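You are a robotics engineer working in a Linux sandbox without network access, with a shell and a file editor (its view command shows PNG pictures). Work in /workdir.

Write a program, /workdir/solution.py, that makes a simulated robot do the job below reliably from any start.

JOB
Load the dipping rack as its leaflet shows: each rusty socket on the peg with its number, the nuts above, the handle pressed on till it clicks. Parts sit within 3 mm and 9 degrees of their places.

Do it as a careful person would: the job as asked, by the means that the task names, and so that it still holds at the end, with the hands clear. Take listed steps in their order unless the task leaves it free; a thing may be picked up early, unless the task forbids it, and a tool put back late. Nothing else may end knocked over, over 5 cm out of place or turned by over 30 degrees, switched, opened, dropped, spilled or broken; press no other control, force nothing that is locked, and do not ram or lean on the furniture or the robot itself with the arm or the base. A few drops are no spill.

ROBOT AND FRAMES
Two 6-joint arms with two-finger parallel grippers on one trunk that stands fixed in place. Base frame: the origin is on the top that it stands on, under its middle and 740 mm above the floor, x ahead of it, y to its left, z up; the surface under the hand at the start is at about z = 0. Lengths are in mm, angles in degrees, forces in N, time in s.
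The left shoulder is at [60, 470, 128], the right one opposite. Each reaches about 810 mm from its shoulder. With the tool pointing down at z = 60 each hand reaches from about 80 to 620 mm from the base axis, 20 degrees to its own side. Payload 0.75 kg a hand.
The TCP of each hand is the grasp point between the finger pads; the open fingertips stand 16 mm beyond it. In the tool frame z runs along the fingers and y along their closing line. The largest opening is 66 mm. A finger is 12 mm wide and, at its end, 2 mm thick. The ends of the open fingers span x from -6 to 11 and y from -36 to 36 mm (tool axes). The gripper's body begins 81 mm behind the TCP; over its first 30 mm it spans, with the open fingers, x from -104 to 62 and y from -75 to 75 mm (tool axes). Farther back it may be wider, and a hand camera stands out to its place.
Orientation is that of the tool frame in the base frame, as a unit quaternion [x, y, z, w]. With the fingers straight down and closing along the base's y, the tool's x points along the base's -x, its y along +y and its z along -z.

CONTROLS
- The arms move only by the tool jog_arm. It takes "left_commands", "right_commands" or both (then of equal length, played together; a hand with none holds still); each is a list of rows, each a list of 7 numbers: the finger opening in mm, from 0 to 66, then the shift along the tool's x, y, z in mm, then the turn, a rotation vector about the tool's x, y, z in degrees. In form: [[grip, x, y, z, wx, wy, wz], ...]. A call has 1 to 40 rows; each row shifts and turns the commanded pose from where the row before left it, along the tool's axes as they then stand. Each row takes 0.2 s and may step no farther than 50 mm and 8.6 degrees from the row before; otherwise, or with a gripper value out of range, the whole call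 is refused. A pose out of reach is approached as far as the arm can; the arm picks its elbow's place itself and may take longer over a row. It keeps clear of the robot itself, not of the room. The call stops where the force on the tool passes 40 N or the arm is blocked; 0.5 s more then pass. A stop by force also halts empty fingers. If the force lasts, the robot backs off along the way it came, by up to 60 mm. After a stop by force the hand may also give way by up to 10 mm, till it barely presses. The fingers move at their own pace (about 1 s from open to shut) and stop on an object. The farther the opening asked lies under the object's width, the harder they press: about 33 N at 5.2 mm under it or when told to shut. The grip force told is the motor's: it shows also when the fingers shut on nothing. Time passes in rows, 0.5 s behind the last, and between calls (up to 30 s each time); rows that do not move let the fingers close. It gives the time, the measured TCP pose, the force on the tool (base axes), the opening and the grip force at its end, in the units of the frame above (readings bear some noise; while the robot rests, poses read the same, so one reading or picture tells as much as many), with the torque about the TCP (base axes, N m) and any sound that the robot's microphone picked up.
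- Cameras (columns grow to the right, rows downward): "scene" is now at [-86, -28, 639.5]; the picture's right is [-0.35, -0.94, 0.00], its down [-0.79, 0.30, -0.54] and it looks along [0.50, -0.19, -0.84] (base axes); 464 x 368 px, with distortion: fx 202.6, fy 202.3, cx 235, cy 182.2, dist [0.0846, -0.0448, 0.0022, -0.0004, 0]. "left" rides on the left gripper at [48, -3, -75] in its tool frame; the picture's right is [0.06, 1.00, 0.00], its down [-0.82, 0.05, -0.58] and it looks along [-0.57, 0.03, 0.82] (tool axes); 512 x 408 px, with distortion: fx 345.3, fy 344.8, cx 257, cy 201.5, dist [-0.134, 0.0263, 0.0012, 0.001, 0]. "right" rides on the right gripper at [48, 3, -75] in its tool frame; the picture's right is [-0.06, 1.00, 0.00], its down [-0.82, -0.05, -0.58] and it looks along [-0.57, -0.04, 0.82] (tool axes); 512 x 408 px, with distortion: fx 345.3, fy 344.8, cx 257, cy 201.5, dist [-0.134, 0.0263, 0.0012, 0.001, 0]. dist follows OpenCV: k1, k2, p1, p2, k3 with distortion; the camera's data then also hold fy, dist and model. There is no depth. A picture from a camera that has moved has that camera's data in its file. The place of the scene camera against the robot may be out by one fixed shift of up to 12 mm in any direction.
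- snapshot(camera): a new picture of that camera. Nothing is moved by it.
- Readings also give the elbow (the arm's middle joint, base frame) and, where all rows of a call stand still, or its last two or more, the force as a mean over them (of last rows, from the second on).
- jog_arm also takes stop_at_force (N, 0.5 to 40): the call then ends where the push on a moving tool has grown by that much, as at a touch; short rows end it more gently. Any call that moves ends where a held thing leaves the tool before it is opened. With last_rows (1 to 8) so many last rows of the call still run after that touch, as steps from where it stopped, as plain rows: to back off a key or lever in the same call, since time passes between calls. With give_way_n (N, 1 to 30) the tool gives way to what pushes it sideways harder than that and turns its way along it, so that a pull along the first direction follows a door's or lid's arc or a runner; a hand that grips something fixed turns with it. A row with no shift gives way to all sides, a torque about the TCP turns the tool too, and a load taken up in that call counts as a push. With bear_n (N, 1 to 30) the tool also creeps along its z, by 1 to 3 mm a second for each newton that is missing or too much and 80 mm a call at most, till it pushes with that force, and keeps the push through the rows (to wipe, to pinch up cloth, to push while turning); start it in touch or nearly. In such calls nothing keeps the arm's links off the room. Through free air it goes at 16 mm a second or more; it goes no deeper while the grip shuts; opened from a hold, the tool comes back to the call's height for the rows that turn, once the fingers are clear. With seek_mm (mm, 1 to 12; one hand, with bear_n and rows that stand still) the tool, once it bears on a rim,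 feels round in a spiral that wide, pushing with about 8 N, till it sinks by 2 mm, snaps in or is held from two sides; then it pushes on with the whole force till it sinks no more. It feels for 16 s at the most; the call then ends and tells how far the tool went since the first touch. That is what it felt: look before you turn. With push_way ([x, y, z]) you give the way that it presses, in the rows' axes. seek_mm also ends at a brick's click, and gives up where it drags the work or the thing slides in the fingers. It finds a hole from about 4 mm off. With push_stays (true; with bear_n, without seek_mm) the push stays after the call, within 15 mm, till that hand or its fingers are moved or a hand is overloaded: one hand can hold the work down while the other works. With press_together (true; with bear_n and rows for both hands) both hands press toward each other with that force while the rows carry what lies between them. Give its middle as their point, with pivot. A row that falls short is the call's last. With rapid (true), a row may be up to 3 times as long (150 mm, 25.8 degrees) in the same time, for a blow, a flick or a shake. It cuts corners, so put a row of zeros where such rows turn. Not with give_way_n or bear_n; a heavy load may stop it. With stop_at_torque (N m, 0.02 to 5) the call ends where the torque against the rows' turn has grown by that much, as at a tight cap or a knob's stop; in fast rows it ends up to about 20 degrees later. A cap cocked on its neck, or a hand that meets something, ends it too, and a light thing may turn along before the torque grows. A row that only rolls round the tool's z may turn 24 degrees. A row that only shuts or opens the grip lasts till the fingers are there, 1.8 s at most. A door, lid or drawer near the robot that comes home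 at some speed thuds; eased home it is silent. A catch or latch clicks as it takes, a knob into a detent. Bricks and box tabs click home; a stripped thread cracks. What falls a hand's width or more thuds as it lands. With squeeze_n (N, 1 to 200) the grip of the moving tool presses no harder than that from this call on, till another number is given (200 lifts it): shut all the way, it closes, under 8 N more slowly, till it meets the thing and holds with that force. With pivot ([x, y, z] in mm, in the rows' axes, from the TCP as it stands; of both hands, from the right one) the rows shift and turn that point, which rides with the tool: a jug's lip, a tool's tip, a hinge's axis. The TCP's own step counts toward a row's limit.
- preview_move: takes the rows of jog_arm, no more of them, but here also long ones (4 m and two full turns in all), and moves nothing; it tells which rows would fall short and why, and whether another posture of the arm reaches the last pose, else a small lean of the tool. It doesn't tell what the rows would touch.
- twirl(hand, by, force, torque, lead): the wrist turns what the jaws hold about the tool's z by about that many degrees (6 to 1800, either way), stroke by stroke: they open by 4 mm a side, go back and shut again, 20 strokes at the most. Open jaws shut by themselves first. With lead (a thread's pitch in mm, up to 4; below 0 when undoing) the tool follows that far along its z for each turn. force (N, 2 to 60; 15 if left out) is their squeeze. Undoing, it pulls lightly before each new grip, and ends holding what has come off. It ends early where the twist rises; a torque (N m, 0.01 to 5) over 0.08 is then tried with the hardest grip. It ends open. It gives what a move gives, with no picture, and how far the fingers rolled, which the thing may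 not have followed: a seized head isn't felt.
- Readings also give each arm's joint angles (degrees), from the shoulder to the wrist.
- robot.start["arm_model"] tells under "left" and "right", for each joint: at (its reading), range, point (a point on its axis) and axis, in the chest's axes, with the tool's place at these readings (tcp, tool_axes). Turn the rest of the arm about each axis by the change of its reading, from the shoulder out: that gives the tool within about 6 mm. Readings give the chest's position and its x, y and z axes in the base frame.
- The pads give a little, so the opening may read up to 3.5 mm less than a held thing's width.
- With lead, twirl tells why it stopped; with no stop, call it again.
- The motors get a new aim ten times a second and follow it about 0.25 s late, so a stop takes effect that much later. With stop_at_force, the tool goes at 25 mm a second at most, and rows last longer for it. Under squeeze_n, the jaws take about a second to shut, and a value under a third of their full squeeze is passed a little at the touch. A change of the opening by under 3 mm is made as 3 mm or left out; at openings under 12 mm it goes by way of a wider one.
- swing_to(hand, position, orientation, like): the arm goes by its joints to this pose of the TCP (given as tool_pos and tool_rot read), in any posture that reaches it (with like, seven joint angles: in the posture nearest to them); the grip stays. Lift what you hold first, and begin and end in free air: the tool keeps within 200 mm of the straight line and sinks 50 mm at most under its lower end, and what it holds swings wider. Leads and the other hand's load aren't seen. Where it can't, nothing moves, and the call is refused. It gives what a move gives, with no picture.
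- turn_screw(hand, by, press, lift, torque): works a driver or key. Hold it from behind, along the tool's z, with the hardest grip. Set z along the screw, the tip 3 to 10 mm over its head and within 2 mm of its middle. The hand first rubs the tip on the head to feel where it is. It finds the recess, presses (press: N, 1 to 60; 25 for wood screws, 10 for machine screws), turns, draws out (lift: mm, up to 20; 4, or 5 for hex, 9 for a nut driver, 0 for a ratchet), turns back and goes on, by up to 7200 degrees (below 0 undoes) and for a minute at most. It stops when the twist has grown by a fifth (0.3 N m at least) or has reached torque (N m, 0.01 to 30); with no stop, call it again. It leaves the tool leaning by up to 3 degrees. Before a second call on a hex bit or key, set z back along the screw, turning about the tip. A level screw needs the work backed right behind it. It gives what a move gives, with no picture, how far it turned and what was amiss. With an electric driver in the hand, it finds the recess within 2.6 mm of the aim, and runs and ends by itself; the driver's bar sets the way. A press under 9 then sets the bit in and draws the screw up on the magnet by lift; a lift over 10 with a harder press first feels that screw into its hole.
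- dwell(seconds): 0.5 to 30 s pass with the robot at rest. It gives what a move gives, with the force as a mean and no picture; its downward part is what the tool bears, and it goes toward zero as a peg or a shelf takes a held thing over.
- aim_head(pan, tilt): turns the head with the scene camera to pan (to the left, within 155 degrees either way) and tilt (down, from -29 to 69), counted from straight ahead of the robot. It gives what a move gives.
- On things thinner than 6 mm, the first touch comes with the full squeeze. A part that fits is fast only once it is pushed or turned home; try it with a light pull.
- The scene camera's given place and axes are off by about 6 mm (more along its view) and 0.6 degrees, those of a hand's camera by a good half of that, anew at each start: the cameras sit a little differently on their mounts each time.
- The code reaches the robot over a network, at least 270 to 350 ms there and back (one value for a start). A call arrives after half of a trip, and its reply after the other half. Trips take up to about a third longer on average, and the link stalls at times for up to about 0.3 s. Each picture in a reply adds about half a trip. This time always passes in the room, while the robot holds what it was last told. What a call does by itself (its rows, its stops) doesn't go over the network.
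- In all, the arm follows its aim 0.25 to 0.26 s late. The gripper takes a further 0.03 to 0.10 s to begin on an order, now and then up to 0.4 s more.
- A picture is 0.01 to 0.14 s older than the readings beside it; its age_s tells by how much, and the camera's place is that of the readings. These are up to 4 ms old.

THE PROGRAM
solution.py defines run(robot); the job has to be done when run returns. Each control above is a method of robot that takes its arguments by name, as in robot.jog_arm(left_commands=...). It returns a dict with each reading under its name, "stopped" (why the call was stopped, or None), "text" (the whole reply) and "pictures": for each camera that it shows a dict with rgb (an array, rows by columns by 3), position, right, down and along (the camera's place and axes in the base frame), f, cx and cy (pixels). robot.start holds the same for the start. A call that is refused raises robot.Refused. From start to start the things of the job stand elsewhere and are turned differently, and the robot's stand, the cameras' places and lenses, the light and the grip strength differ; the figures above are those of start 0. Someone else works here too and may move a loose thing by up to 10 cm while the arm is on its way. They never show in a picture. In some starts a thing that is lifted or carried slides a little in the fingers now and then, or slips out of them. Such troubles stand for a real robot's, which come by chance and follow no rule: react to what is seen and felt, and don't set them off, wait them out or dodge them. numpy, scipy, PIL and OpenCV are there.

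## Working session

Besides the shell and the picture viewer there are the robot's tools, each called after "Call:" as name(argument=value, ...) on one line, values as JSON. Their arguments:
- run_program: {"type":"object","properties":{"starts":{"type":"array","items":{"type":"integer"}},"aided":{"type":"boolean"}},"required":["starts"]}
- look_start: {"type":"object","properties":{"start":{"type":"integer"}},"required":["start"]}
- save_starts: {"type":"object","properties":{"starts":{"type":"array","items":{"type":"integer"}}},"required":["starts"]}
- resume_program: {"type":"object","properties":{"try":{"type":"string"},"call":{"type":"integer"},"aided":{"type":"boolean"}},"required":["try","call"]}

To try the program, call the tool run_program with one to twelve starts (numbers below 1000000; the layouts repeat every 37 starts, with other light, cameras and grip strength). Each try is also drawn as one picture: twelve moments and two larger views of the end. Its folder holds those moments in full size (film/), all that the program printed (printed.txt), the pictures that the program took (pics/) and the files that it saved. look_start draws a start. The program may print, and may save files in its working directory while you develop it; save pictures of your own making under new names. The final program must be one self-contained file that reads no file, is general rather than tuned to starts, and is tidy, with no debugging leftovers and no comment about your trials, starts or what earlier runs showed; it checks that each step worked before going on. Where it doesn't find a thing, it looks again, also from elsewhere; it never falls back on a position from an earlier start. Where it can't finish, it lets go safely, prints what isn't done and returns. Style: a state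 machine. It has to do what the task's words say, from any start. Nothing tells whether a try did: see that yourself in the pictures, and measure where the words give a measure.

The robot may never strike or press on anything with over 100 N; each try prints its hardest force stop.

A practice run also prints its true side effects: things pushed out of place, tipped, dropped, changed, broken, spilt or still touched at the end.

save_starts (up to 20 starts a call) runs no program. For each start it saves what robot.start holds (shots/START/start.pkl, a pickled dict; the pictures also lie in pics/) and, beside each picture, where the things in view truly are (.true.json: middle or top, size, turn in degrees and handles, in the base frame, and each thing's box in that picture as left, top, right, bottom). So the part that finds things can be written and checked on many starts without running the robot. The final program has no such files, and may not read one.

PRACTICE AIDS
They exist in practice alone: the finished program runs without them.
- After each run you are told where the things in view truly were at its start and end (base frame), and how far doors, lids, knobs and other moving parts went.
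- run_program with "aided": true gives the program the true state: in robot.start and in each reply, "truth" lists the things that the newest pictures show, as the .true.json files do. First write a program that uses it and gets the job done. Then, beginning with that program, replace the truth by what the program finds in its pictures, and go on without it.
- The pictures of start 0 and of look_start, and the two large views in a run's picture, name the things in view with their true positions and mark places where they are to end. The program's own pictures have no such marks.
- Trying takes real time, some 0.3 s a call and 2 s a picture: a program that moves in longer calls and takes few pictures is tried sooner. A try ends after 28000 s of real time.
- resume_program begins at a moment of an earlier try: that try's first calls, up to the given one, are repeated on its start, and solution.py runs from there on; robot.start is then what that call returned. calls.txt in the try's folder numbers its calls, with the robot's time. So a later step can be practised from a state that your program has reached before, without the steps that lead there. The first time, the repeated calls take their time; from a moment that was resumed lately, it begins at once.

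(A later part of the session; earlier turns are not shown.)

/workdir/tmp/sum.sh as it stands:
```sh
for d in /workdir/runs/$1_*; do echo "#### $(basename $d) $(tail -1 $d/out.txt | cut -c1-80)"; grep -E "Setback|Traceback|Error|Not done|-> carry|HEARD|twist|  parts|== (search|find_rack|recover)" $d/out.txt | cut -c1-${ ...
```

Call:
run_program(starts=[0,1,2,3,7,9,10,11,12,13,14,15])

```text
start 0: the program ran to its end; ended at 1255 s after 790 calls; force stops 0; side effects: none; picture: runs/018_start0/film.png
truly, at the start (base frame, mm): rusty size twelve socket middle [260.0, 28.0, 13.0], turned -160.0 degrees; rusty size fourteen socket middle [298.0, 119.0, 14.0], turned 33.0 degrees; rusty size seventeen socket middle [493.0, 187.0, 15.0], turned -98.0 degrees; rusty size nineteen socket middle [394.0, 39.0, 16.0], turned 145.0 degrees; rusty size twenty-two socket middle [472.0, -40.0, 17.0], turned -135.0 degrees; rusty size twenty-four socket middle [182.0, -134.0, 18.0], turned -32.0 degrees; long grey tube middle [412.0, 140.0, 22.0], turned -83.0 degrees; blue peg deck middle [440.0, -280.0, 13.0], turned -90.0 degrees; big rusty nut middle [259.0, -452.0, 7.0], turned -42.0 degrees; big rusty nut middle [351.0, -381.0, 7.0], turned 146.0 degrees; big rusty nut middle [338.0, -483.0, 7.0], turned -148.0 degrees; big rusty nut middle [414.0, -459.0, 7.0], turned 74.0 degrees; big rusty nut middle [447.0, -149.0, 7.0], turned -65.0 degrees; big rusty nut middle [287.0, -224.0, 7.0], turned -69.0 degrees; short black collar middle [187.0, 126.0, 7.0], turned -62.0 degrees; orange lifting handle middle [329.0, 226.0, 12.0], turned 141.0 degrees
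truly, at the end (base frame, mm): rusty size fourteen socket middle [278.0, -76.0, 25.0], turned -120.0 degrees; rusty size seventeen socket middle [279.0, -124.0, 26.0], turned 120.0 degrees; rusty size nineteen socket middle [320.0, -148.0, 27.0], turned -180.0 degrees; long grey tube middle [320.0, -100.0, 33.0], turned -136.0 degrees; blue peg deck middle [320.0, -100.0, 68.0], turned -90.0 degrees; big rusty nut middle [278.0, -124.0, 67.0], turned 28.0 degrees; big rusty nut middle [279.0, -75.0, 67.0], turned 149.0 degrees; big rusty nut middle [319.0, -147.0, 67.0], turned -151.0 degrees; big rusty nut middle [321.0, -52.0, 67.0], turned -151.0 degrees; orange lifting handle middle [320.0, -100.0, 111.0], turned 89.0 degrees; wing nut middle [265.0, 359.0, 9.0], turned -90.0 degrees; wing nut middle [265.0, 427.0, 9.0], turned -90.0 degrees; short silver collar middle [343.0, 440.0, 6.0], turned -90.0 degrees; grey middle plate middle [405.0, 370.0, 16.0], turned -90.0 degrees; wing nut middle [265.0, 495.0, 9.0], turned -90.0 degrees; short silver collar middle [343.0, 495.0, 6.0], turned -90.0 degrees

start 1: the program ran to its end; ended at 1173 s after 802 calls; force stops 0; side effects: none; picture: runs/018_start1/film.png
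truly, at the start (base frame, mm): rusty size twelve socket middle [314.0, 40.0, 13.0], turned -162.0 degrees; rusty size fourteen socket middle [176.0, -247.0, 14.0], turned 94.0 degrees; rusty size seventeen socket middle [273.0, 181.0, 15.0], turned 134.0 degrees; rusty size nineteen socket middle [171.0, 191.0, 16.0], turned 141.0 degrees; rusty size twenty-two socket middle [401.0, 0.0, 17.0], turned 171.0 degrees; rusty size twenty-four socket middle [51.0, -143.0, 18.0], turned 2.0 degrees; long grey tube middle [438.0, 62.0, 22.0], turned -169.0 degrees; blue peg deck middle [482.0, -341.0, 13.0], turned -20.0 degrees; big rusty nut middle [171.0, 63.0, 7.0], turned 0.0 degrees; big rusty nut middle [406.0, -209.0, 7.0], turned -105.0 degrees; big rusty nut middle [230.0, -245.0, 7.0], turned 8.0 degrees; big rusty nut middle [61.0, -245.0, 7.0], turned 112.0 degrees; big rusty nut middle [406.0, -474.0, 7.0], turned 151.0 degrees; big rusty nut middle [255.0, -433.0, 7.0], turned 41.0 degrees; short black collar middle [186.0, 293.0, 7.0], turned 152.0 degrees; orange lifting handle middle [291.0, -249.0, 12.0], turned -16.0 degrees
truly, at the end (base frame, mm): rusty size fourteen socket middle [229.0, -76.0, 25.0], turned -30.0 degrees; rusty size seventeen socket middle [229.0, -124.0, 26.0], turned 30.0 degrees; rusty size nineteen socket middle [270.0, -148.0, 27.0], turned 90.0 degrees; rusty size twenty-two socket middle [312.0, -124.0, 28.0], turned -120.0 degrees; blue peg deck middle [270.0, -100.0, 68.0], turned 30.0 degrees; big rusty nut middle [229.0, -76.0, 67.0], turned -92.0 degrees; big rusty nut middle [270.0, -52.0, 67.0], turned 151.0 degrees; big rusty nut middle [312.0, -76.0, 67.0], turned -150.0 degrees; big rusty nut middle [229.0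, -124.0, 67.0], turned 90.0 degrees; big rusty nut middle [311.0, -124.0, 67.0], turned -91.0 degrees; big rusty nut middle [270.0, -148.0, 67.0], turned 150.0 degrees; short black collar middle [270.0, -100.0, 87.0], turned 112.0 degrees; orange lifting handle middle [270.0, -100.0, 111.0], turned -93.0 degrees; grey middle plate middle [355.0, 370.0, 16.0], turned -90.0 degrees; short silver collar middle [293.0, 440.0, 6.0], turned -90.0 degrees; wing nut middle [215.0, 359.0, 9.0], turned -90.0 degrees

start 2: the program ran to its end; ended at 738 s after 446 calls; force stops 0; side effects: none; picture: runs/018_start2/film.png
truly, at the start (base frame, mm): rusty size twelve socket middle [257.0, 208.0, 13.0], turned 30.0 degrees; rusty size fourteen socket middle [445.0, -93.0, 14.0], turned -97.0 degrees; rusty size seventeen socket middle [435.0, 7.0, 15.0], turned 68.0 degrees; rusty size nineteen socket middle [203.0, 0.0, 16.0], turned -148.0 degrees; rusty size twenty-two socket middle [247.0, 99.0, 17.0], turned 142.0 degrees; rusty size twenty-four socket middle [335.0, 131.0, 18.0], turned 42.0 degrees; long grey tube middle [436.0, -40.0, 22.0], turned -91.0 degrees; blue peg deck middle [450.0, -446.0, 13.0], turned 170.0 degrees; big rusty nut middle [318.0, -25.0, 7.0], turned 55.0 degrees; big rusty nut middle [117.0, -234.0, 7.0], turned 112.0 degrees; big rusty nut middle [375.0, -321.0, 7.0], turned -154.0 degrees; big rusty nut middle [324.0, -377.0, 7.0], turned 19.0 degrees; big rusty nut middle [416.0, -235.0, 7.0], turned 88.0 degrees; big rusty nut middle [237.0, -328.0, 7.0], turned 31.0 degrees; short black collar middle [155.0, -5.0, 7.0], turned -105.0 degrees; orange lifting handle middle [432.0, 162.0, 12.0], turned 132.0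 degrees
truly, at the end (base frame, mm): rusty size twelve socket middle [257.0, 208.0, 13.0], turned 30.0 degrees; rusty size fourteen socket middle [445.0, -93.0, 14.0], turned -97.0 degrees; rusty size seventeen socket middle [246.0, -155.0, 23.0], turned 169.0 degrees; rusty size nineteen socket middle [270.0, -198.0, 27.0], turned 180.0 degrees; rusty size twenty-two socket middle [311.0, -174.0, 28.0], turned 150.0 degrees; rusty size twenty-four socket middle [311.0, -126.0, 29.0], turned -150.0 degrees; long grey tube middle [270.0, -150.0, 33.0], turned -109.0 degrees; blue peg deck middle [450.0, -446.0, 13.0], turned 170.0 degrees; big rusty nut middle [318.0, -25.0, 7.0], turned 55.0 degrees; big rusty nut middle [117.0, -234.0, 7.0], turned 112.0 degrees; big rusty nut middle [375.0, -321.0, 7.0], turned -154.0 degrees; big rusty nut middle [324.0, -377.0, 7.0], turned 19.0 degrees; big rusty nut middle [416.0, -235.0, 7.0], turned 88.0 degrees; big rusty nut middle [237.0, -328.0, 7.0], turned 31.0 degrees; short black collar middle [155.0, -5.0, 7.0], turned -105.0 degrees; orange lifting handle middle [432.0, 162.0, 12.0], turned 132.0 degrees

start 3: the program ran to its end; ended at 1379 s after 849 calls; force stops 0; side effects: none; picture: runs/018_start3/film.png
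truly, at the start (base frame, mm): rusty size twelve socket middle [482.0, -170.0, 13.0], turned 172.0 degrees; rusty size fourteen socket middle [243.0, 283.0, 14.0], turned 131.0 degrees; rusty size seventeen socket middle [240.0, 24.0, 15.0], turned 10.0 degrees; rusty size nineteen socket middle [474.0, -75.0, 16.0], turned -76.0 degrees; rusty size twenty-two socket middle [348.0, 70.0, 17.0], turned 114.0 degrees; rusty size twenty-four socket middle [180.0, -182.0, 18.0], turned -13.0 degrees; long grey tube middle [254.0, 148.0, 22.0], turned 161.0 degrees; blue peg deck middle [515.0, -355.0, 13.0], turned -163.0 degrees; big rusty nut middle [82.0, -286.0, 7.0], turned 98.0 degrees; big rusty nut middle [207.0, -373.0, 7.0], turned -141.0 degrees; big rusty nut middle [172.0, -237.0, 7.0], turned 40.0 degrees; big rusty nut middle [278.0, -483.0, 7.0], turned -13.0 degrees; big rusty nut middle [388.0, -283.0, 7.0], turned -147.0 degrees; big rusty nut middle [314.0, -253.0, 7.0], turned 32.0 degrees; short black collar middle [466.0, 170.0, 7.0], turned 96.0 degrees; orange lifting handle middle [403.0, 129.0, 12.0], turned -84.0 degrees
truly, at the end (base frame, mm): rusty size seventeen socket middle [279.0, -123.0, 26.0], turned -60.0 degrees; rusty size nineteen socket middle [320.0, -148.0, 27.0], turned -91.0 degrees; blue peg deck middle [320.0, -100.0, 68.0], turned -152.0 degrees; big rusty nut middle [319.0, -147.0, 67.0], turned 149.0 degrees; big rusty nut middle [279.0, -122.0, 67.0], turned 148.0 degrees; big rusty nut middle [279.0, -74.0, 67.0], turned -33.0 degrees; big rusty nut middle [321.0, -51.0, 67.0], turned 147.0 degrees; big rusty nut middle [362.0, -77.0, 67.0], turned 149.0 degrees; orange lifting handle middle [320.0, -100.0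, 111.0], turned 90.0 degrees; wing nut middle [265.0, 359.0, 9.0], turned -90.0 degrees; wing nut middle [265.0, 427.0, 9.0], turned -90.0 degrees; short silver collar middle [343.0, 440.0, 6.0], turned -90.0 degrees; grey middle plate middle [405.0, 371.0, 16.0], turned -90.0 degrees; wing nut middle [265.0, 495.0, 9.0], turned -90.0 degrees; short silver collar middle [343.0, 495.0, 6.0], turned -90.0 degrees; batten rest middle [450.0, 383.0, 7.0], turned -90.0 degrees

start 7: the program ran to its end; ended at 593 s after 313 calls; force stops 0; side effects: none; picture: runs/018_start7/film.png
truly, at the start (base frame, mm): rusty size twelve socket middle [173.0, 242.0, 13.0], turned -59.0 degrees; rusty size fourteen socket middle [149.0, 83.0, 14.0], turned -118.0 degrees; rusty size seventeen socket middle [448.0, 49.0, 15.0], turned -143.0 degrees; rusty size nineteen socket middle [201.0, 92.0, 16.0], turned 112.0 degrees; rusty size twenty-two socket middle [123.0, 140.0, 17.0], turned 164.0 degrees; rusty size twenty-four socket middle [334.0, 38.0, 18.0], turned 49.0 degrees; long grey tube middle [207.0, -191.0, 22.0], turned 157.0 degrees; blue peg deck middle [436.0, -302.0, 13.0], turned 168.0 degrees; big rusty nut middle [128.0, -362.0, 7.0], turned 105.0 degrees; big rusty nut middle [484.0, -110.0, 7.0], turned -24.0 degrees; big rusty nut middle [213.0, -416.0, 7.0], turned 89.0 degrees; big rusty nut middle [470.0, -16.0, 7.0], turned -29.0 degrees; big rusty nut middle [126.0, -86.0, 7.0], turned -138.0 degrees; big rusty nut middle [116.0, -235.0, 7.0], turned 128.0 degrees; short black collar middle [287.0, 99.0, 7.0], turned -157.0 degrees; orange lifting handle middle [277.0, 155.0, 12.0], turned -5.0 degrees
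truly, at the end (base frame, mm): rusty size twelve socket middle [173.0, 242.0, 13.0], turned -59.0 degrees; rusty size fourteen socket middle [149.0, 83.0, 14.0], turned -118.0 degrees; rusty size seventeen socket middle [448.0, 49.0, 15.0], turned -143.0 degrees; rusty size nineteen socket middle [146.0, -52.0, 13.0], turned 79.0 degrees; rusty size twenty-two socket middle [361.0, -124.0, 28.0], turned -120.0 degrees; rusty size twenty-four socket middle [362.0, -76.0, 29.0], turned -150.0 degrees; long grey tube middle [320.0, -100.0, 33.0], turned 160.0 degrees; blue peg deck middle [436.0, -302.0, 13.0], turned 168.0 degrees; big rusty nut middle [128.0, -362.0, 7.0], turned 105.0 degrees; big rusty nut middle [213.0, -416.0, 7.0], turned 89.0 degrees; big rusty nut middle [470.0, -16.0, 7.0], turned -29.0 degrees; big rusty nut middle [211.0, -123.0, 7.0], turned -136.0 degrees; big rusty nut middle [116.0, -235.0, 7.0], turned 128.0 degrees; short black collar middle [287.0, 99.0, 7.0], turned -157.0 degrees; orange lifting handle middle [277.0, 155.0, 12.0], turned -5.0 degrees; white rack base middle [320.0, -100.0, 53.0], turned -90.0 degrees

start 9: the program ran to its end; ended at 1310 s after 794 calls; force stops 0; side effects: none; picture: runs/018_start9/film.png
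truly, at the start (base frame, mm): rusty size twelve socket middle [140.0, -105.0, 13.0], turned -33.0 degrees; rusty size fourteen socket middle [204.0, -114.0, 14.0], turned -120.0 degrees; rusty size seventeen socket middle [159.0, 27.0, 15.0], turned 172.0 degrees; rusty size nineteen socket middle [212.0, 126.0, 16.0], turned -7.0 degrees; rusty size twenty-two socket middle [257.0, -243.0, 17.0], turned -81.0 degrees; rusty size twenty-four socket middle [413.0, 256.0, 18.0], turned -135.0 degrees; long grey tube middle [297.0, 194.0, 22.0], turned 109.0 degrees; blue peg deck middle [444.0, -289.0, 13.0], turned -95.0 degrees; big rusty nut middle [473.0, -152.0, 7.0], turned -175.0 degrees; big rusty nut middle [132.0, -252.0, 7.0], turned -93.0 degrees; big rusty nut middle [198.0, -431.0, 7.0], turned 104.0 degrees; big rusty nut middle [256.0, -398.0, 7.0], turned -68.0 degrees; big rusty nut middle [293.0, -317.0, 7.0], turned -134.0 degrees; big rusty nut middle [365.0, -472.0, 7.0], turned 167.0 degrees; short black collar middle [481.0, 51.0, 7.0], turned 115.0 degrees; orange lifting handle middle [374.0, 54.0, 12.0], turned 77.0 degrees
truly, at the end (base frame, mm): rusty size fourteen socket middle [279.0, -76.0, 25.0], turned 150.0 degrees; rusty size seventeen socket middle [279.0, -123.0, 26.0], turned 120.0 degrees; rusty size nineteen socket middle [320.0, -147.0, 27.0], turned -1.0 degrees; rusty size twenty-two socket middle [361.0, -123.0, 28.0], turned -120.0 degrees; blue peg deck middle [320.0, -100.0, 68.0], turned -90.0 degrees; big rusty nut middle [362.0, -76.0, 67.0], turned -30.0 degrees; big rusty nut middle [278.0, -76.0, 67.0], turned -150.0 degrees; big rusty nut middle [320.0, -147.0, 67.0], turned -149.0 degrees; big rusty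 nut middle [279.0, -123.0, 67.0], turned -30.0 degrees; big rusty nut middle [321.0, -51.0, 67.0], turned 149.0 degrees; orange lifting handle middle [320.0, -100.0, 111.0], turned 87.0 degrees; wing nut middle [265.0, 359.0, 9.0], turned -90.0 degrees; wing nut middle [265.0, 427.0, 9.0], turned -90.0 degrees; short silver collar middle [343.0, 440.0, 6.0], turned -90.0 degrees; grey middle plate middle [405.0, 371.0, 16.0], turned -90.0 degrees; wing nut middle [265.0, 495.0, 9.0], turned -90.0 degrees

start 10: the program ran to its end; ended at 1378 s after 858 calls; force stops 0; side effects: none; picture: runs/018_start10/film.png
truly, at the start (base frame, mm): rusty size twelve socket middle [160.0, 229.0, 13.0], turned -15.0 degrees; rusty size fourteen socket middle [363.0, 13.0, 14.0], turned -114.0 degrees; rusty size seventeen socket middle [317.0, 94.0, 15.0], turned -59.0 degrees; rusty size nineteen socket middle [407.0, 72.0, 16.0], turned -178.0 degrees; rusty size twenty-two socket middle [460.0, 175.0, 17.0], turned -116.0 degrees; rusty size twenty-four socket middle [213.0, 158.0, 18.0], turned -26.0 degrees; long grey tube middle [341.0, 154.0, 22.0], turned 40.0 degrees; blue peg deck middle [463.0, -399.0, 13.0], turned -126.0 degrees; big rusty nut middle [306.0, -319.0, 7.0], turned 9.0 degrees; big rusty nut middle [165.0, -253.0, 7.0], turned -7.0 degrees; big rusty nut middle [236.0, -357.0, 7.0], turned 60.0 degrees; big rusty nut middle [319.0, -380.0, 7.0], turned -136.0 degrees; big rusty nut middle [185.0, -74.0, 7.0], turned 86.0 degrees; big rusty nut middle [406.0, -260.0, 7.0], turned 78.0 degrees; short black collar middle [254.0, 78.0, 7.0], turned 152.0 degrees; orange lifting handle middle [457.0, -102.0, 12.0], turned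 145.0 degrees
truly, at the end (base frame, mm): rusty size twelve socket middle [320.0, -51.0, 24.0], turned 90.0 degrees; rusty size seventeen socket middle [279.0, -124.0, 26.0], turned -61.0 degrees; rusty size nineteen socket middle [320.0, -147.0, 27.0], turned 90.0 degrees; rusty size twenty-two socket middle [362.0, -124.0, 28.0], turned -120.0 degrees; blue peg deck middle [320.0, -100.0, 68.0], turned -90.0 degrees; big rusty nut middle [279.0, -125.0, 67.0], turned 30.0 degrees; big rusty nut middle [279.0, -76.0, 67.0], turned -92.0 degrees; big rusty nut middle [320.0, -147.0, 67.0], turned 150.0 degrees; big rusty nut middle [362.0, -76.0, 67.0], turned -150.0 degrees; big rusty nut middle [320.0, -52.0, 67.0], turned -30.0 degrees; orange lifting handle middle [320.0, -100.0, 111.0], turned -92.0 degrees; wing nut middle [265.0, 359.0, 9.0], turned -90.0 degrees; wing nut middle [265.0, 427.0, 9.0], turned -90.0 degrees; short silver collar middle [343.0, 440.0, 6.0], turned -90.0 degrees; grey middle plate middle [405.0, 370.0, 16.0], turned -90.0 degrees; wing nut middle [265.0, 495.0, 9.0], turned -90.0 degrees

start 11: the program ran to its end; ended at 1339 s after 835 calls; force stops 0; side effects: none; picture: runs/018_start11/film.png
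truly, at the start (base frame, mm): rusty size twelve socket middle [321.0, 164.0, 13.0], turned -148.0 degrees; rusty size fourteen socket middle [389.0, 27.0, 14.0], turned -68.0 degrees; rusty size seventeen socket middle [430.0, 101.0, 15.0], turned -48.0 degrees; rusty size nineteen socket middle [424.0, -81.0, 16.0], turned -63.0 degrees; rusty size twenty-two socket middle [251.0, 130.0, 17.0], turned 18.0 degrees; rusty size twenty-four socket middle [331.0, 72.0, 18.0], turned -78.0 degrees; long grey tube middle [383.0, -331.0, 22.0], turned -77.0 degrees; blue peg deck middle [482.0, -497.0, 13.0], turned -163.0 degrees; big rusty nut middle [248.0, -401.0, 7.0], turned 173.0 degrees; big rusty nut middle [296.0, -436.0, 7.0], turned -155.0 degrees; big rusty nut middle [143.0, -265.0, 7.0], turned -58.0 degrees; big rusty nut middle [314.0, -48.0, 7.0], turned -9.0 degrees; big rusty nut middle [480.0, -332.0, 7.0], turned -101.0 degrees; big rusty nut middle [204.0, -333.0, 7.0], turned 170.0 degrees; short black collar middle [198.0, -166.0, 7.0], turned 32.0 degrees; orange lifting handle middle [80.0, -111.0, 12.0], turned -158.0 degrees
truly, at the end (base frame, mm): rusty size fourteen socket middle [278.0, -176.0, 25.0], turned 150.0 degrees; rusty size seventeen socket middle [278.0, -224.0, 26.0], turned -150.0 degrees; rusty size nineteen socket middle [320.0, -248.0, 27.0], turned -90.0 degrees; blue peg deck middle [320.0, -200.0, 68.0], turned -90.0 degrees; big rusty nut middle [321.0, -247.0, 67.0], turned -89.0 degrees; big rusty nut middle [278.0, -176.0, 67.0], turned 150.0 degrees; big rusty nut middle [362.0, -175.0, 67.0], turned 89.0 degrees; big rusty nut middle [278.0, -224.0, 67.0], turned -30.0 degrees; big rusty nut middle [319.0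, -152.0, 67.0], turned 91.0 degrees; short black collar middle [320.0, -200.0, 87.0], turned 11.0 degrees; orange lifting handle middle [320.0, -200.0, 111.0], turned -90.0 degrees; wing nut middle [265.0, 395.0, 9.0], turned -90.0 degrees; wing nut middle [265.0, 327.0, 9.0], turned -90.0 degrees; short silver collar middle [343.0, 395.0, 6.0], turned -90.0 degrees; short silver collar middle [343.0, 340.0, 6.0], turned -90.0 degrees; wing nut middle [265.0, 259.0, 9.0], turned -90.0 degrees

start 12: the program ran to its end; ended at 1090 s after 680 calls; force stops 0; side effects: none; picture: runs/018_start12/film.png
truly, at the start (base frame, mm): rusty size twelve socket middle [360.0, 172.0, 13.0], turned -50.0 degrees; rusty size fourteen socket middle [136.0, -210.0, 14.0], turned 142.0 degrees; rusty size seventeen socket middle [379.0, 90.0, 15.0], turned 70.0 degrees; rusty size nineteen socket middle [297.0, 150.0, 16.0], turned -174.0 degrees; rusty size twenty-two socket middle [179.0, -7.0, 17.0], turned -118.0 degrees; rusty size twenty-four socket middle [490.0, 180.0, 18.0], turned -81.0 degrees; long grey tube middle [153.0, -65.0, 22.0], turned -54.0 degrees; blue peg deck middle [360.0, -304.0, 13.0], turned -93.0 degrees; big rusty nut middle [187.0, -155.0, 7.0], turned 110.0 degrees; big rusty nut middle [502.0, -430.0, 7.0], turned 70.0 degrees; big rusty nut middle [189.0, -418.0, 7.0], turned 81.0 degrees; big rusty nut middle [434.0, -129.0, 7.0], turned 165.0 degrees; big rusty nut middle [223.0, -246.0, 7.0], turned 62.0 degrees; big rusty nut middle [471.0, -194.0, 7.0], turned -50.0 degrees; short black collar middle [323.0, 225.0, 7.0], turned 19.0 degrees; orange lifting handle middle [476.0, -1.0, 12.0], turned -28.0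 degrees
truly, at the end (base frame, mm): rusty size twelve socket middle [320.0, -52.0, 24.0], turned -179.0 degrees; rusty size fourteen socket middle [278.0, -76.0, 25.0], turned 60.0 degrees; rusty size seventeen socket middle [279.0, -124.0, 26.0], turned -60.0 degrees; rusty size nineteen socket middle [320.0, -148.0, 27.0], turned -180.0 degrees; rusty size twenty-two socket middle [362.0, -124.0, 28.0], turned -30.0 degrees; rusty size twenty-four socket middle [362.0, -76.0, 29.0], turned 30.0 degrees; long grey tube middle [320.0, -100.0, 33.0], turned -72.0 degrees; blue peg deck middle [320.0, -100.0, 68.0], turned -85.0 degrees; big rusty nut middle [315.0, -52.0, 67.0], turned -27.0 degrees; big rusty nut middle [502.0, -430.0, 7.0], turned 70.0 degrees; big rusty nut middle [189.0, -418.0, 7.0], turned 81.0 degrees; big rusty nut middle [360.0, -72.0, 67.0], turned -24.0 degrees; big rusty nut middle [276.0, -80.0, 66.0], turned 35.0 degrees; big rusty nut middle [281.0, -127.0, 66.0], turned -24.0 degrees; short black collar middle [323.0, 225.0, 7.0], turned 19.0 degrees; orange lifting handle middle [476.0, -1.0, 12.0], turned -28.0 degrees

start 13: the program ran to its end; ended at 1248 s after 801 calls; force stops 0; side effects: none; picture: runs/018_start13/film.png
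truly, at the start (base frame, mm): rusty size twelve socket middle [159.0, 166.0, 13.0], turned -123.0 degrees; rusty size fourteen socket middle [151.0, 84.0, 14.0], turned 45.0 degrees; rusty size seventeen socket middle [371.0, 92.0, 15.0], turned 106.0 degrees; rusty size nineteen socket middle [138.0, -57.0, 16.0], turned 34.0 degrees; rusty size twenty-two socket middle [263.0, 194.0, 17.0], turned 138.0 degrees; rusty size twenty-four socket middle [111.0, 10.0, 18.0], turned 21.0 degrees; long grey tube middle [331.0, -17.0, 22.0], turned 127.0 degrees; blue peg deck middle [348.0, -321.0, 13.0], turned -85.0 degrees; big rusty nut middle [421.0, 34.0, 7.0], turned -29.0 degrees; big rusty nut middle [404.0, -471.0, 7.0], turned -41.0 degrees; big rusty nut middle [116.0, -337.0, 7.0], turned 157.0 degrees; big rusty nut middle [230.0, -339.0, 7.0], turned 42.0 degrees; big rusty nut middle [66.0, -215.0, 7.0], turned -95.0 degrees; big rusty nut middle [407.0, -75.0, 7.0], turned 59.0 degrees; short black collar middle [359.0, 34.0, 7.0], turned 10.0 degrees; orange lifting handle middle [90.0, -128.0, 12.0], turned -76.0 degrees
truly, at the end (base frame, mm): rusty size twelve socket middle [270.0, -102.0, 24.0], turned 90.0 degrees; rusty size seventeen socket middle [229.0, -173.0, 26.0], turned 30.0 degrees; rusty size nineteen socket middle [270.0, -198.0, 27.0], turned -1.0 degrees; rusty size twenty-two socket middle [312.0, -173.0, 28.0], turned -120.0 degrees; rusty size twenty-four socket middle [311.0, -126.0, 29.0], turned 120.0 degrees; blue peg deck middle [270.0, -150.0, 68.0], turned -32.0 degrees; big rusty nut middle [228.0, -173.0, 67.0], turned -88.0 degrees; big rusty nut middle [310.0, -175.0, 67.0], turned 89.0 degrees; big rusty nut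 middle [268.0, -197.0, 67.0], turned 147.0 degrees; big rusty nut middle [272.0, -102.0, 67.0], turned -31.0 degrees; big rusty nut middle [230.0, -124.0, 67.0], turned 148.0 degrees; big rusty nut middle [312.0, -127.0, 67.0], turned -152.0 degrees; short black collar middle [270.0, -150.0, 87.0], turned 7.0 degrees; orange lifting handle middle [270.0, -150.0, 111.0], turned -92.0 degrees; short silver collar middle [293.0, 390.0, 6.0], turned -90.0 degrees; grey middle plate middle [355.0, 320.0, 16.0], turned -90.0 degrees

start 14: the program ran to its end; ended at 888 s after 593 calls; force stops 0; side effects: none; picture: runs/018_start14/film.png
truly, at the start (base frame, mm): rusty size twelve socket middle [192.0, 92.0, 13.0], turned 38.0 degrees; rusty size fourteen socket middle [168.0, 260.0, 14.0], turned 50.0 degrees; rusty size seventeen socket middle [217.0, 31.0, 15.0], turned -2.0 degrees; rusty size nineteen socket middle [389.0, 149.0, 16.0], turned 26.0 degrees; rusty size twenty-two socket middle [376.0, 48.0, 17.0], turned -61.0 degrees; rusty size twenty-four socket middle [251.0, 138.0, 18.0], turned -26.0 degrees; long grey tube middle [496.0, -45.0, 22.0], turned -10.0 degrees; blue peg deck middle [390.0, -321.0, 13.0], turned -97.0 degrees; big rusty nut middle [342.0, -464.0, 7.0], turned 136.0 degrees; big rusty nut middle [196.0, -85.0, 7.0], turned -12.0 degrees; big rusty nut middle [257.0, -248.0, 7.0], turned 115.0 degrees; big rusty nut middle [113.0, -348.0, 7.0], turned 9.0 degrees; big rusty nut middle [149.0, -265.0, 7.0], turned -8.0 degrees; big rusty nut middle [284.0, -305.0, 7.0], turned -5.0 degrees; short black collar middle [472.0, 29.0, 7.0], turned 78.0 degrees; orange lifting handle middle [135.0, -163.0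, 12.0], turned -136.0 degrees
truly, at the end (base frame, mm): rusty size fourteen socket middle [279.0, -76.0, 25.0], turned -30.0 degrees; rusty size seventeen socket middle [279.0, -124.0, 26.0], turned -59.0 degrees; long grey tube middle [320.0, -100.0, 33.0], turned -5.0 degrees; blue peg deck middle [320.0, -100.0, 68.0], turned -88.0 degrees; big rusty nut middle [361.0, -75.0, 67.0], turned 93.0 degrees; big rusty nut middle [319.0, -52.0, 66.0], turned 33.0 degrees; big rusty nut middle [113.0, -348.0, 7.0], turned 9.0 degrees; big rusty nut middle [279.0, -126.0, 67.0], turned -29.0 degrees; big rusty nut middle [278.0, -77.0, 66.0], turned -28.0 degrees; short black collar middle [472.0, 29.0, 7.0], turned 78.0 degrees; orange lifting handle middle [135.0, -163.0, 12.0], turned -136.0 degrees; wing nut middle [265.0, 359.0, 9.0], turned -90.0 degrees; wing nut middle [265.0, 427.0, 9.0], turned -90.0 degrees; short silver collar middle [343.0, 440.0, 6.0], turned -90.0 degrees; grey middle plate middle [405.0, 370.0, 16.0], turned -90.0 degrees; wing nut middle [265.0, 495.0, 9.0], turned -90.0 degrees

start 15: the program ran to its end; ended at 1064 s after 640 calls; force stops 0; side effects: none; picture: runs/018_start15/film.png
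truly, at the start (base frame, mm): rusty size twelve socket middle [438.0, 151.0, 13.0], turned -104.0 degrees; rusty size fourteen socket middle [498.0, 59.0, 14.0], turned -89.0 degrees; rusty size seventeen socket middle [429.0, 69.0, 15.0], turned 134.0 degrees; rusty size nineteen socket middle [114.0, 154.0, 16.0], turned 60.0 degrees; rusty size twenty-two socket middle [477.0, 204.0, 17.0], turned -10.0 degrees; rusty size twenty-four socket middle [133.0, -59.0, 18.0], turned 157.0 degrees; long grey tube middle [492.0, -105.0, 22.0], turned -23.0 degrees; blue peg deck middle [410.0, -306.0, 13.0], turned -93.0 degrees; big rusty nut middle [134.0, -247.0, 7.0], turned -157.0 degrees; big rusty nut middle [293.0, -292.0, 7.0], turned -137.0 degrees; big rusty nut middle [304.0, -363.0, 7.0], turned -122.0 degrees; big rusty nut middle [137.0, 47.0, 7.0], turned 54.0 degrees; big rusty nut middle [454.0, -425.0, 7.0], turned 77.0 degrees; big rusty nut middle [179.0, -465.0, 7.0], turned 5.0 degrees; short black collar middle [293.0, 227.0, 7.0], turned 39.0 degrees; orange lifting handle middle [288.0, 102.0, 12.0], turned -154.0 degrees
truly, at the end (base frame, mm): rusty size twelve socket middle [320.0, -52.0, 24.0], turned 91.0 degrees; rusty size fourteen socket middle [278.0, -76.0, 25.0], turned 151.0 degrees; rusty size seventeen socket middle [279.0, -124.0, 26.0], turned 30.0 degrees; blue peg deck middle [320.0, -100.0, 68.0], turned -86.0 degrees; big rusty nut middle [277.0, -78.0, 66.0], turned 155.0 degrees; big rusty nut middle [361.0, -74.0, 67.0], turned 33.0 degrees; big rusty nut middle [280.0, -126.0, 66.0], turned -86.0 degrees; big rusty nut middle [317.0, -52.0, 67.0], turned -89.0 degrees; big rusty nut middle [323.0, -148.0, 67.0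], turned -147.0 degrees; big rusty nut middle [179.0, -465.0, 7.0], turned 5.0 degrees; short black collar middle [293.0, 227.0, 7.0], turned 39.0 degrees; orange lifting handle middle [288.0, 102.0, 12.0], turned -154.0 degrees; wing nut middle [265.0, 359.0, 9.0], turned -90.0 degrees; wing nut middle [265.0, 427.0, 9.0], turned -90.0 degrees; short silver collar middle [343.0, 440.0, 6.0], turned -90.0 degrees; grey middle plate middle [405.0, 371.0, 16.0], turned -90.0 degrees
```

```bash
bash /workdir/tmp/sum.sh 018 90
```

```text
#### 018_start0 The rack is loaded.
[65]   parts 16 ['collar', 'deck', 'handle', 'nut', 'nut', 'nut', 'nut', 'nut', 'nut', 'so
Setback: the right arm stopped: stopped in row 13 (right hand): the arm was blocked; the c
[527] == recover nut t 843.5 cpu 41
[629]   twist True 3.4
[646]   twist True -0.2
[787]   HEARD snap
#### 018_start1 The rack is loaded.
[65]   parts 16 ['collar', 'deck', 'handle', 'nut', 'nut', 'nut', 'nut', 'nut', 'nut', 'so
[379]   -> carry [-0.2  1.  24.5] [array([0.85, 0.55, 0.  ])]
[635]   twist True 6.4
[654]   twist True -0.1
[799]   HEARD snap
#### 018_start10 The rack is loaded.
[65]   parts 16 ['collar', 'deck', 'handle', 'nut', 'nut', 'nut', 'nut', 'nut', 'nut', 'so
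Setback: the socket 19 is not where it was
[294] == recover socket 19 t 490.4 cpu 31
[295] == search socket 19 t 492.6 cpu 31
[355]   -> carry [-0.7 -2.  16.2] [array([0.78, 0.44, 0.  ])]
Setback: the hand did not get down to the socket 14
[380] == recover socket 14 t 627.5 cpu 37
[700]   twist True 6.2
[720]   twist True 0.4
[855]   HEARD snap
#### 018_start11 The rack is loaded.
[65]   parts 15 ['collar', 'deck', 'handle', 'nut', 'nut', 'nut', 'nut', 'nut', 'nut', 'so
[65] == search  t 120.7 cpu 13
Setback: the socket 24 is not where it was
[143] == recover socket 24 t 246.3 cpu 26
[144] == search socket 24 t 248.3 cpu 26
[261]   -> carry [ 1.1  1.  26.9] [array([0.9 , 0.79, 0.  ])]
[675]   twist True 5.2
[693]   twist True -2.0
[709]   twist True 0.3
[830]   HEARD snap
#### 018_start12 [677] == recover nut t 1085.3 cpu 52
[65]   parts 16 ['collar', 'deck', 'handle', 'nut', 'nut', 'nut', 'nut', 'nut', 'nut', 'so
[309]   -> carry [ 0.2  3.8 24.9] [array([1.03, 3.06, 0.  ])]
Setback: the hand did not get down to the nut
[603] == recover nut t 949.8 cpu 48
Setback: the right arm stopped: stopped in row 21 (right hand): the arm was blocked (upper
[609] == recover nut t 965.2 cpu 48
Setback: the hand did not get down to the nut
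[623] == recover nut t 992.4 cpu 49
Setback: the hand did not get down to the nut
[641] == recover nut t 1022.2 cpu 50
Setback: the hand did not get down to the nut
[659] == recover nut t 1051.2 cpu 51
Setback: the hand did not get down to the nut
[677] == recover nut t 1085.3 cpu 52
#### 018_start13 The rack is loaded.
[65]   parts 16 ['collar', 'deck', 'handle', 'nut', 'nut', 'nut', 'nut', 'nut', 'nut', 'so
Setback: the tube is not where it was
[67] == recover tube t 124.7 cpu 12
[68] == search tube t 126.8 cpu 12
[291]   -> carry [ 1.3  2.  25.6] [array([0.12, 0.52, 0.  ])]
Setback: the socket 12 is not where it was
[372] == recover socket 12 t 592.8 cpu 34
[373] == search socket 12 t 594.6 cpu 34
[663]   twist True 3.4
[684]   twist True -1.9
[798]   HEARD snap
#### 018_start14 [592] == recover nut t 886.5 cpu 43
[65]   parts 16 ['collar', 'deck', 'handle', 'nut', 'nut', 'nut', 'nut', 'nut', 'nut', 'so
[167]   -> carry [-0.8 -0.4 23.9] [array([-0.75,  0.24,  0.  ])]
[206]   -> carry [ 2.6  2.6 23.2] [array([1.69, 0.23, 0.  ])]
[217]   -> carry [ 0.4  2.4 22. ] [array([2.09, 1.48, 0.  ])]
Setback: the right arm stopped: it fell short
[576] == recover nut t 869.2 cpu 41
Setback: the right arm stopped: it fell short
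[580] == recover nut t 873.4 cpu 42
Setback: the right arm stopped: it fell short
[582] == recover nut t 875.7 cpu 42
Setback: the right arm stopped: it fell short
[586] == recover nut t 880.0 cpu 43
Setback: the right arm stopped: it fell short
[590] == recover nut t 884.2 cpu 43
Setback: the right arm stopped: it fell short
[592] == recover nut t 886.5 cpu 43
#### 018_start15 [639] == recover nut t 1062.2 cpu 49
[63]   parts 16 ['collar', 'deck', 'handle', 'nut', 'nut', 'nut', 'nut', 'nut', 'nut', 'so
Setback: the left arm stopped: stopped in row 6 (left hand): the held thing left the tool;
[310] == recover socket 14 t 488.9 cpu 30
[313] == search socket 14 t 488.9 cpu 30
Setback: the right arm stopped: it fell short
[615] == recover nut t 998.7 cpu 47
Setback: the right arm stopped: it fell short
[622] == recover nut t 1019.2 cpu 47
Setback: the right arm stopped: it fell short
[627] == recover nut t 1030.0 cpu 48
Setback: the right arm stopped: it fell short
[631] == recover nut t 1036.8 cpu 48
Setback: the right arm stopped: it fell short
[635] == recover nut t 1049.5 cpu 49
Setback: the right arm stopped: it fell short
[639] == recover nut t 1062.2 cpu 49
#### 018_start2 [445] == recover socket 17 t 735.8 cpu 69
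[65]   parts 16 ['collar', 'deck', 'handle', 'nut', 'nut', 'nut', 'nut', 'nut', 'nut', 'so
Setback: the socket 24 is not where it was
[137] == recover socket 24 t 220.5 cpu 19
Setback: the right arm stopped: stopped in row 20 (right hand): the held thing left the to
[255] == recover socket 17 t 410.2 cpu 28
Setback: the socket 17 does not sit in its place
[267] == recover socket 17 t 441.5 cpu 29
[268] == search socket 17 t 443.2 cpu 29
Setback: the socket 17 is not to be seen
[312] == recover socket 17 t 517.9 cpu 39
[313] == search socket 17 t 519.8 cpu 39
Setback: the socket 17 is not to be seen
[357] == recover socket 17 t 592.0 cpu 49
[358] == search socket 17 t 593.8 cpu 49
Setback: the socket 17 is not to be seen
[400] == recover socket 17 t 661.2 cpu 59
[401] == search socket 17 t 663.0 cpu 59
Setback: the socket 17 is not to be seen
[445] == recover socket 17 t 735.8 cpu 69
#### 018_start3 The rack is loaded.
[65]   parts 16 ['collar', 'deck', 'handle', 'nut', 'nut', 'nut', 'nut', 'nut', 'nut', 'so
Setback: the hand did not get down to the socket 22
[185] == recover socket 22 t 319.9 cpu 22
[619]   twist True 3.1
[636]   twist True 4.5
[652]   twist True -1.7
[797]   -> carry [-2.6  1.3 24.6] [array([-0.96,  0.66,  0.  ])]
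[804]   -> carry [ 1.1  1.1 26.8] [array([-0.63,  0.86,  0.  ])]
[846]   HEARD snap
#### 018_start7 [312] == recover socket 19 t 590.6 cpu 37
[65]   parts 16 ['collar', 'deck', 'handle', 'nut', 'nut', 'nut', 'nut', 'nut', 'nut', 'so
Setback: the hand did not get down to the socket 22
[157] == recover socket 22 t 269.8 cpu 17
Setback: the right arm stopped: stopped in row 8 (right hand): the held thing left the too
[205] == recover socket 19 t 364.0 cpu 21
[207] == search socket 19 t 367.6 cpu 21
Setback: the right arm stopped: stopped in row 8 (right hand): the held thing left the too
[223] == recover socket 19 t 402.2 cpu 24
[225] == search socket 19 t 405.6 cpu 24
Setback: the right arm stopped: stopped in row 8 (right hand): the held thing left the too
[294] == recover socket 19 t 545.8 cpu 32
[296] == search socket 19 t 549.7 cpu 32
Setback: the socket 19 is not where it was
[302] == recover socket 19 t 566.2 cpu 34
Setback: the socket 19 is not where it was
[305] == recover socket 19 t 571.4 cpu 35
[306] == search socket 19 t 573.6 cpu 35
Setback: the socket 19 is not where it was
[312] == recover socket 19 t 590.6 cpu 37
#### 018_start9 The rack is loaded.
[65]   parts 16 ['collar', 'deck', 'handle', 'nut', 'nut', 'nut', 'nut', 'nut', 'nut', 'so
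Setback: the socket 22 is not where it was
[201] == recover socket 22 t 343.1 cpu 24
[202] == search socket 22 t 345.2 cpu 24
Setback: the hand did not get down to the socket 19
[252] == recover socket 19 t 428.4 cpu 29
Setback: the hand did not get down to the socket 19
[269] == recover socket 19 t 469.3 cpu 30
[628]   twist True 0.3
[791]   HEARD snap
```

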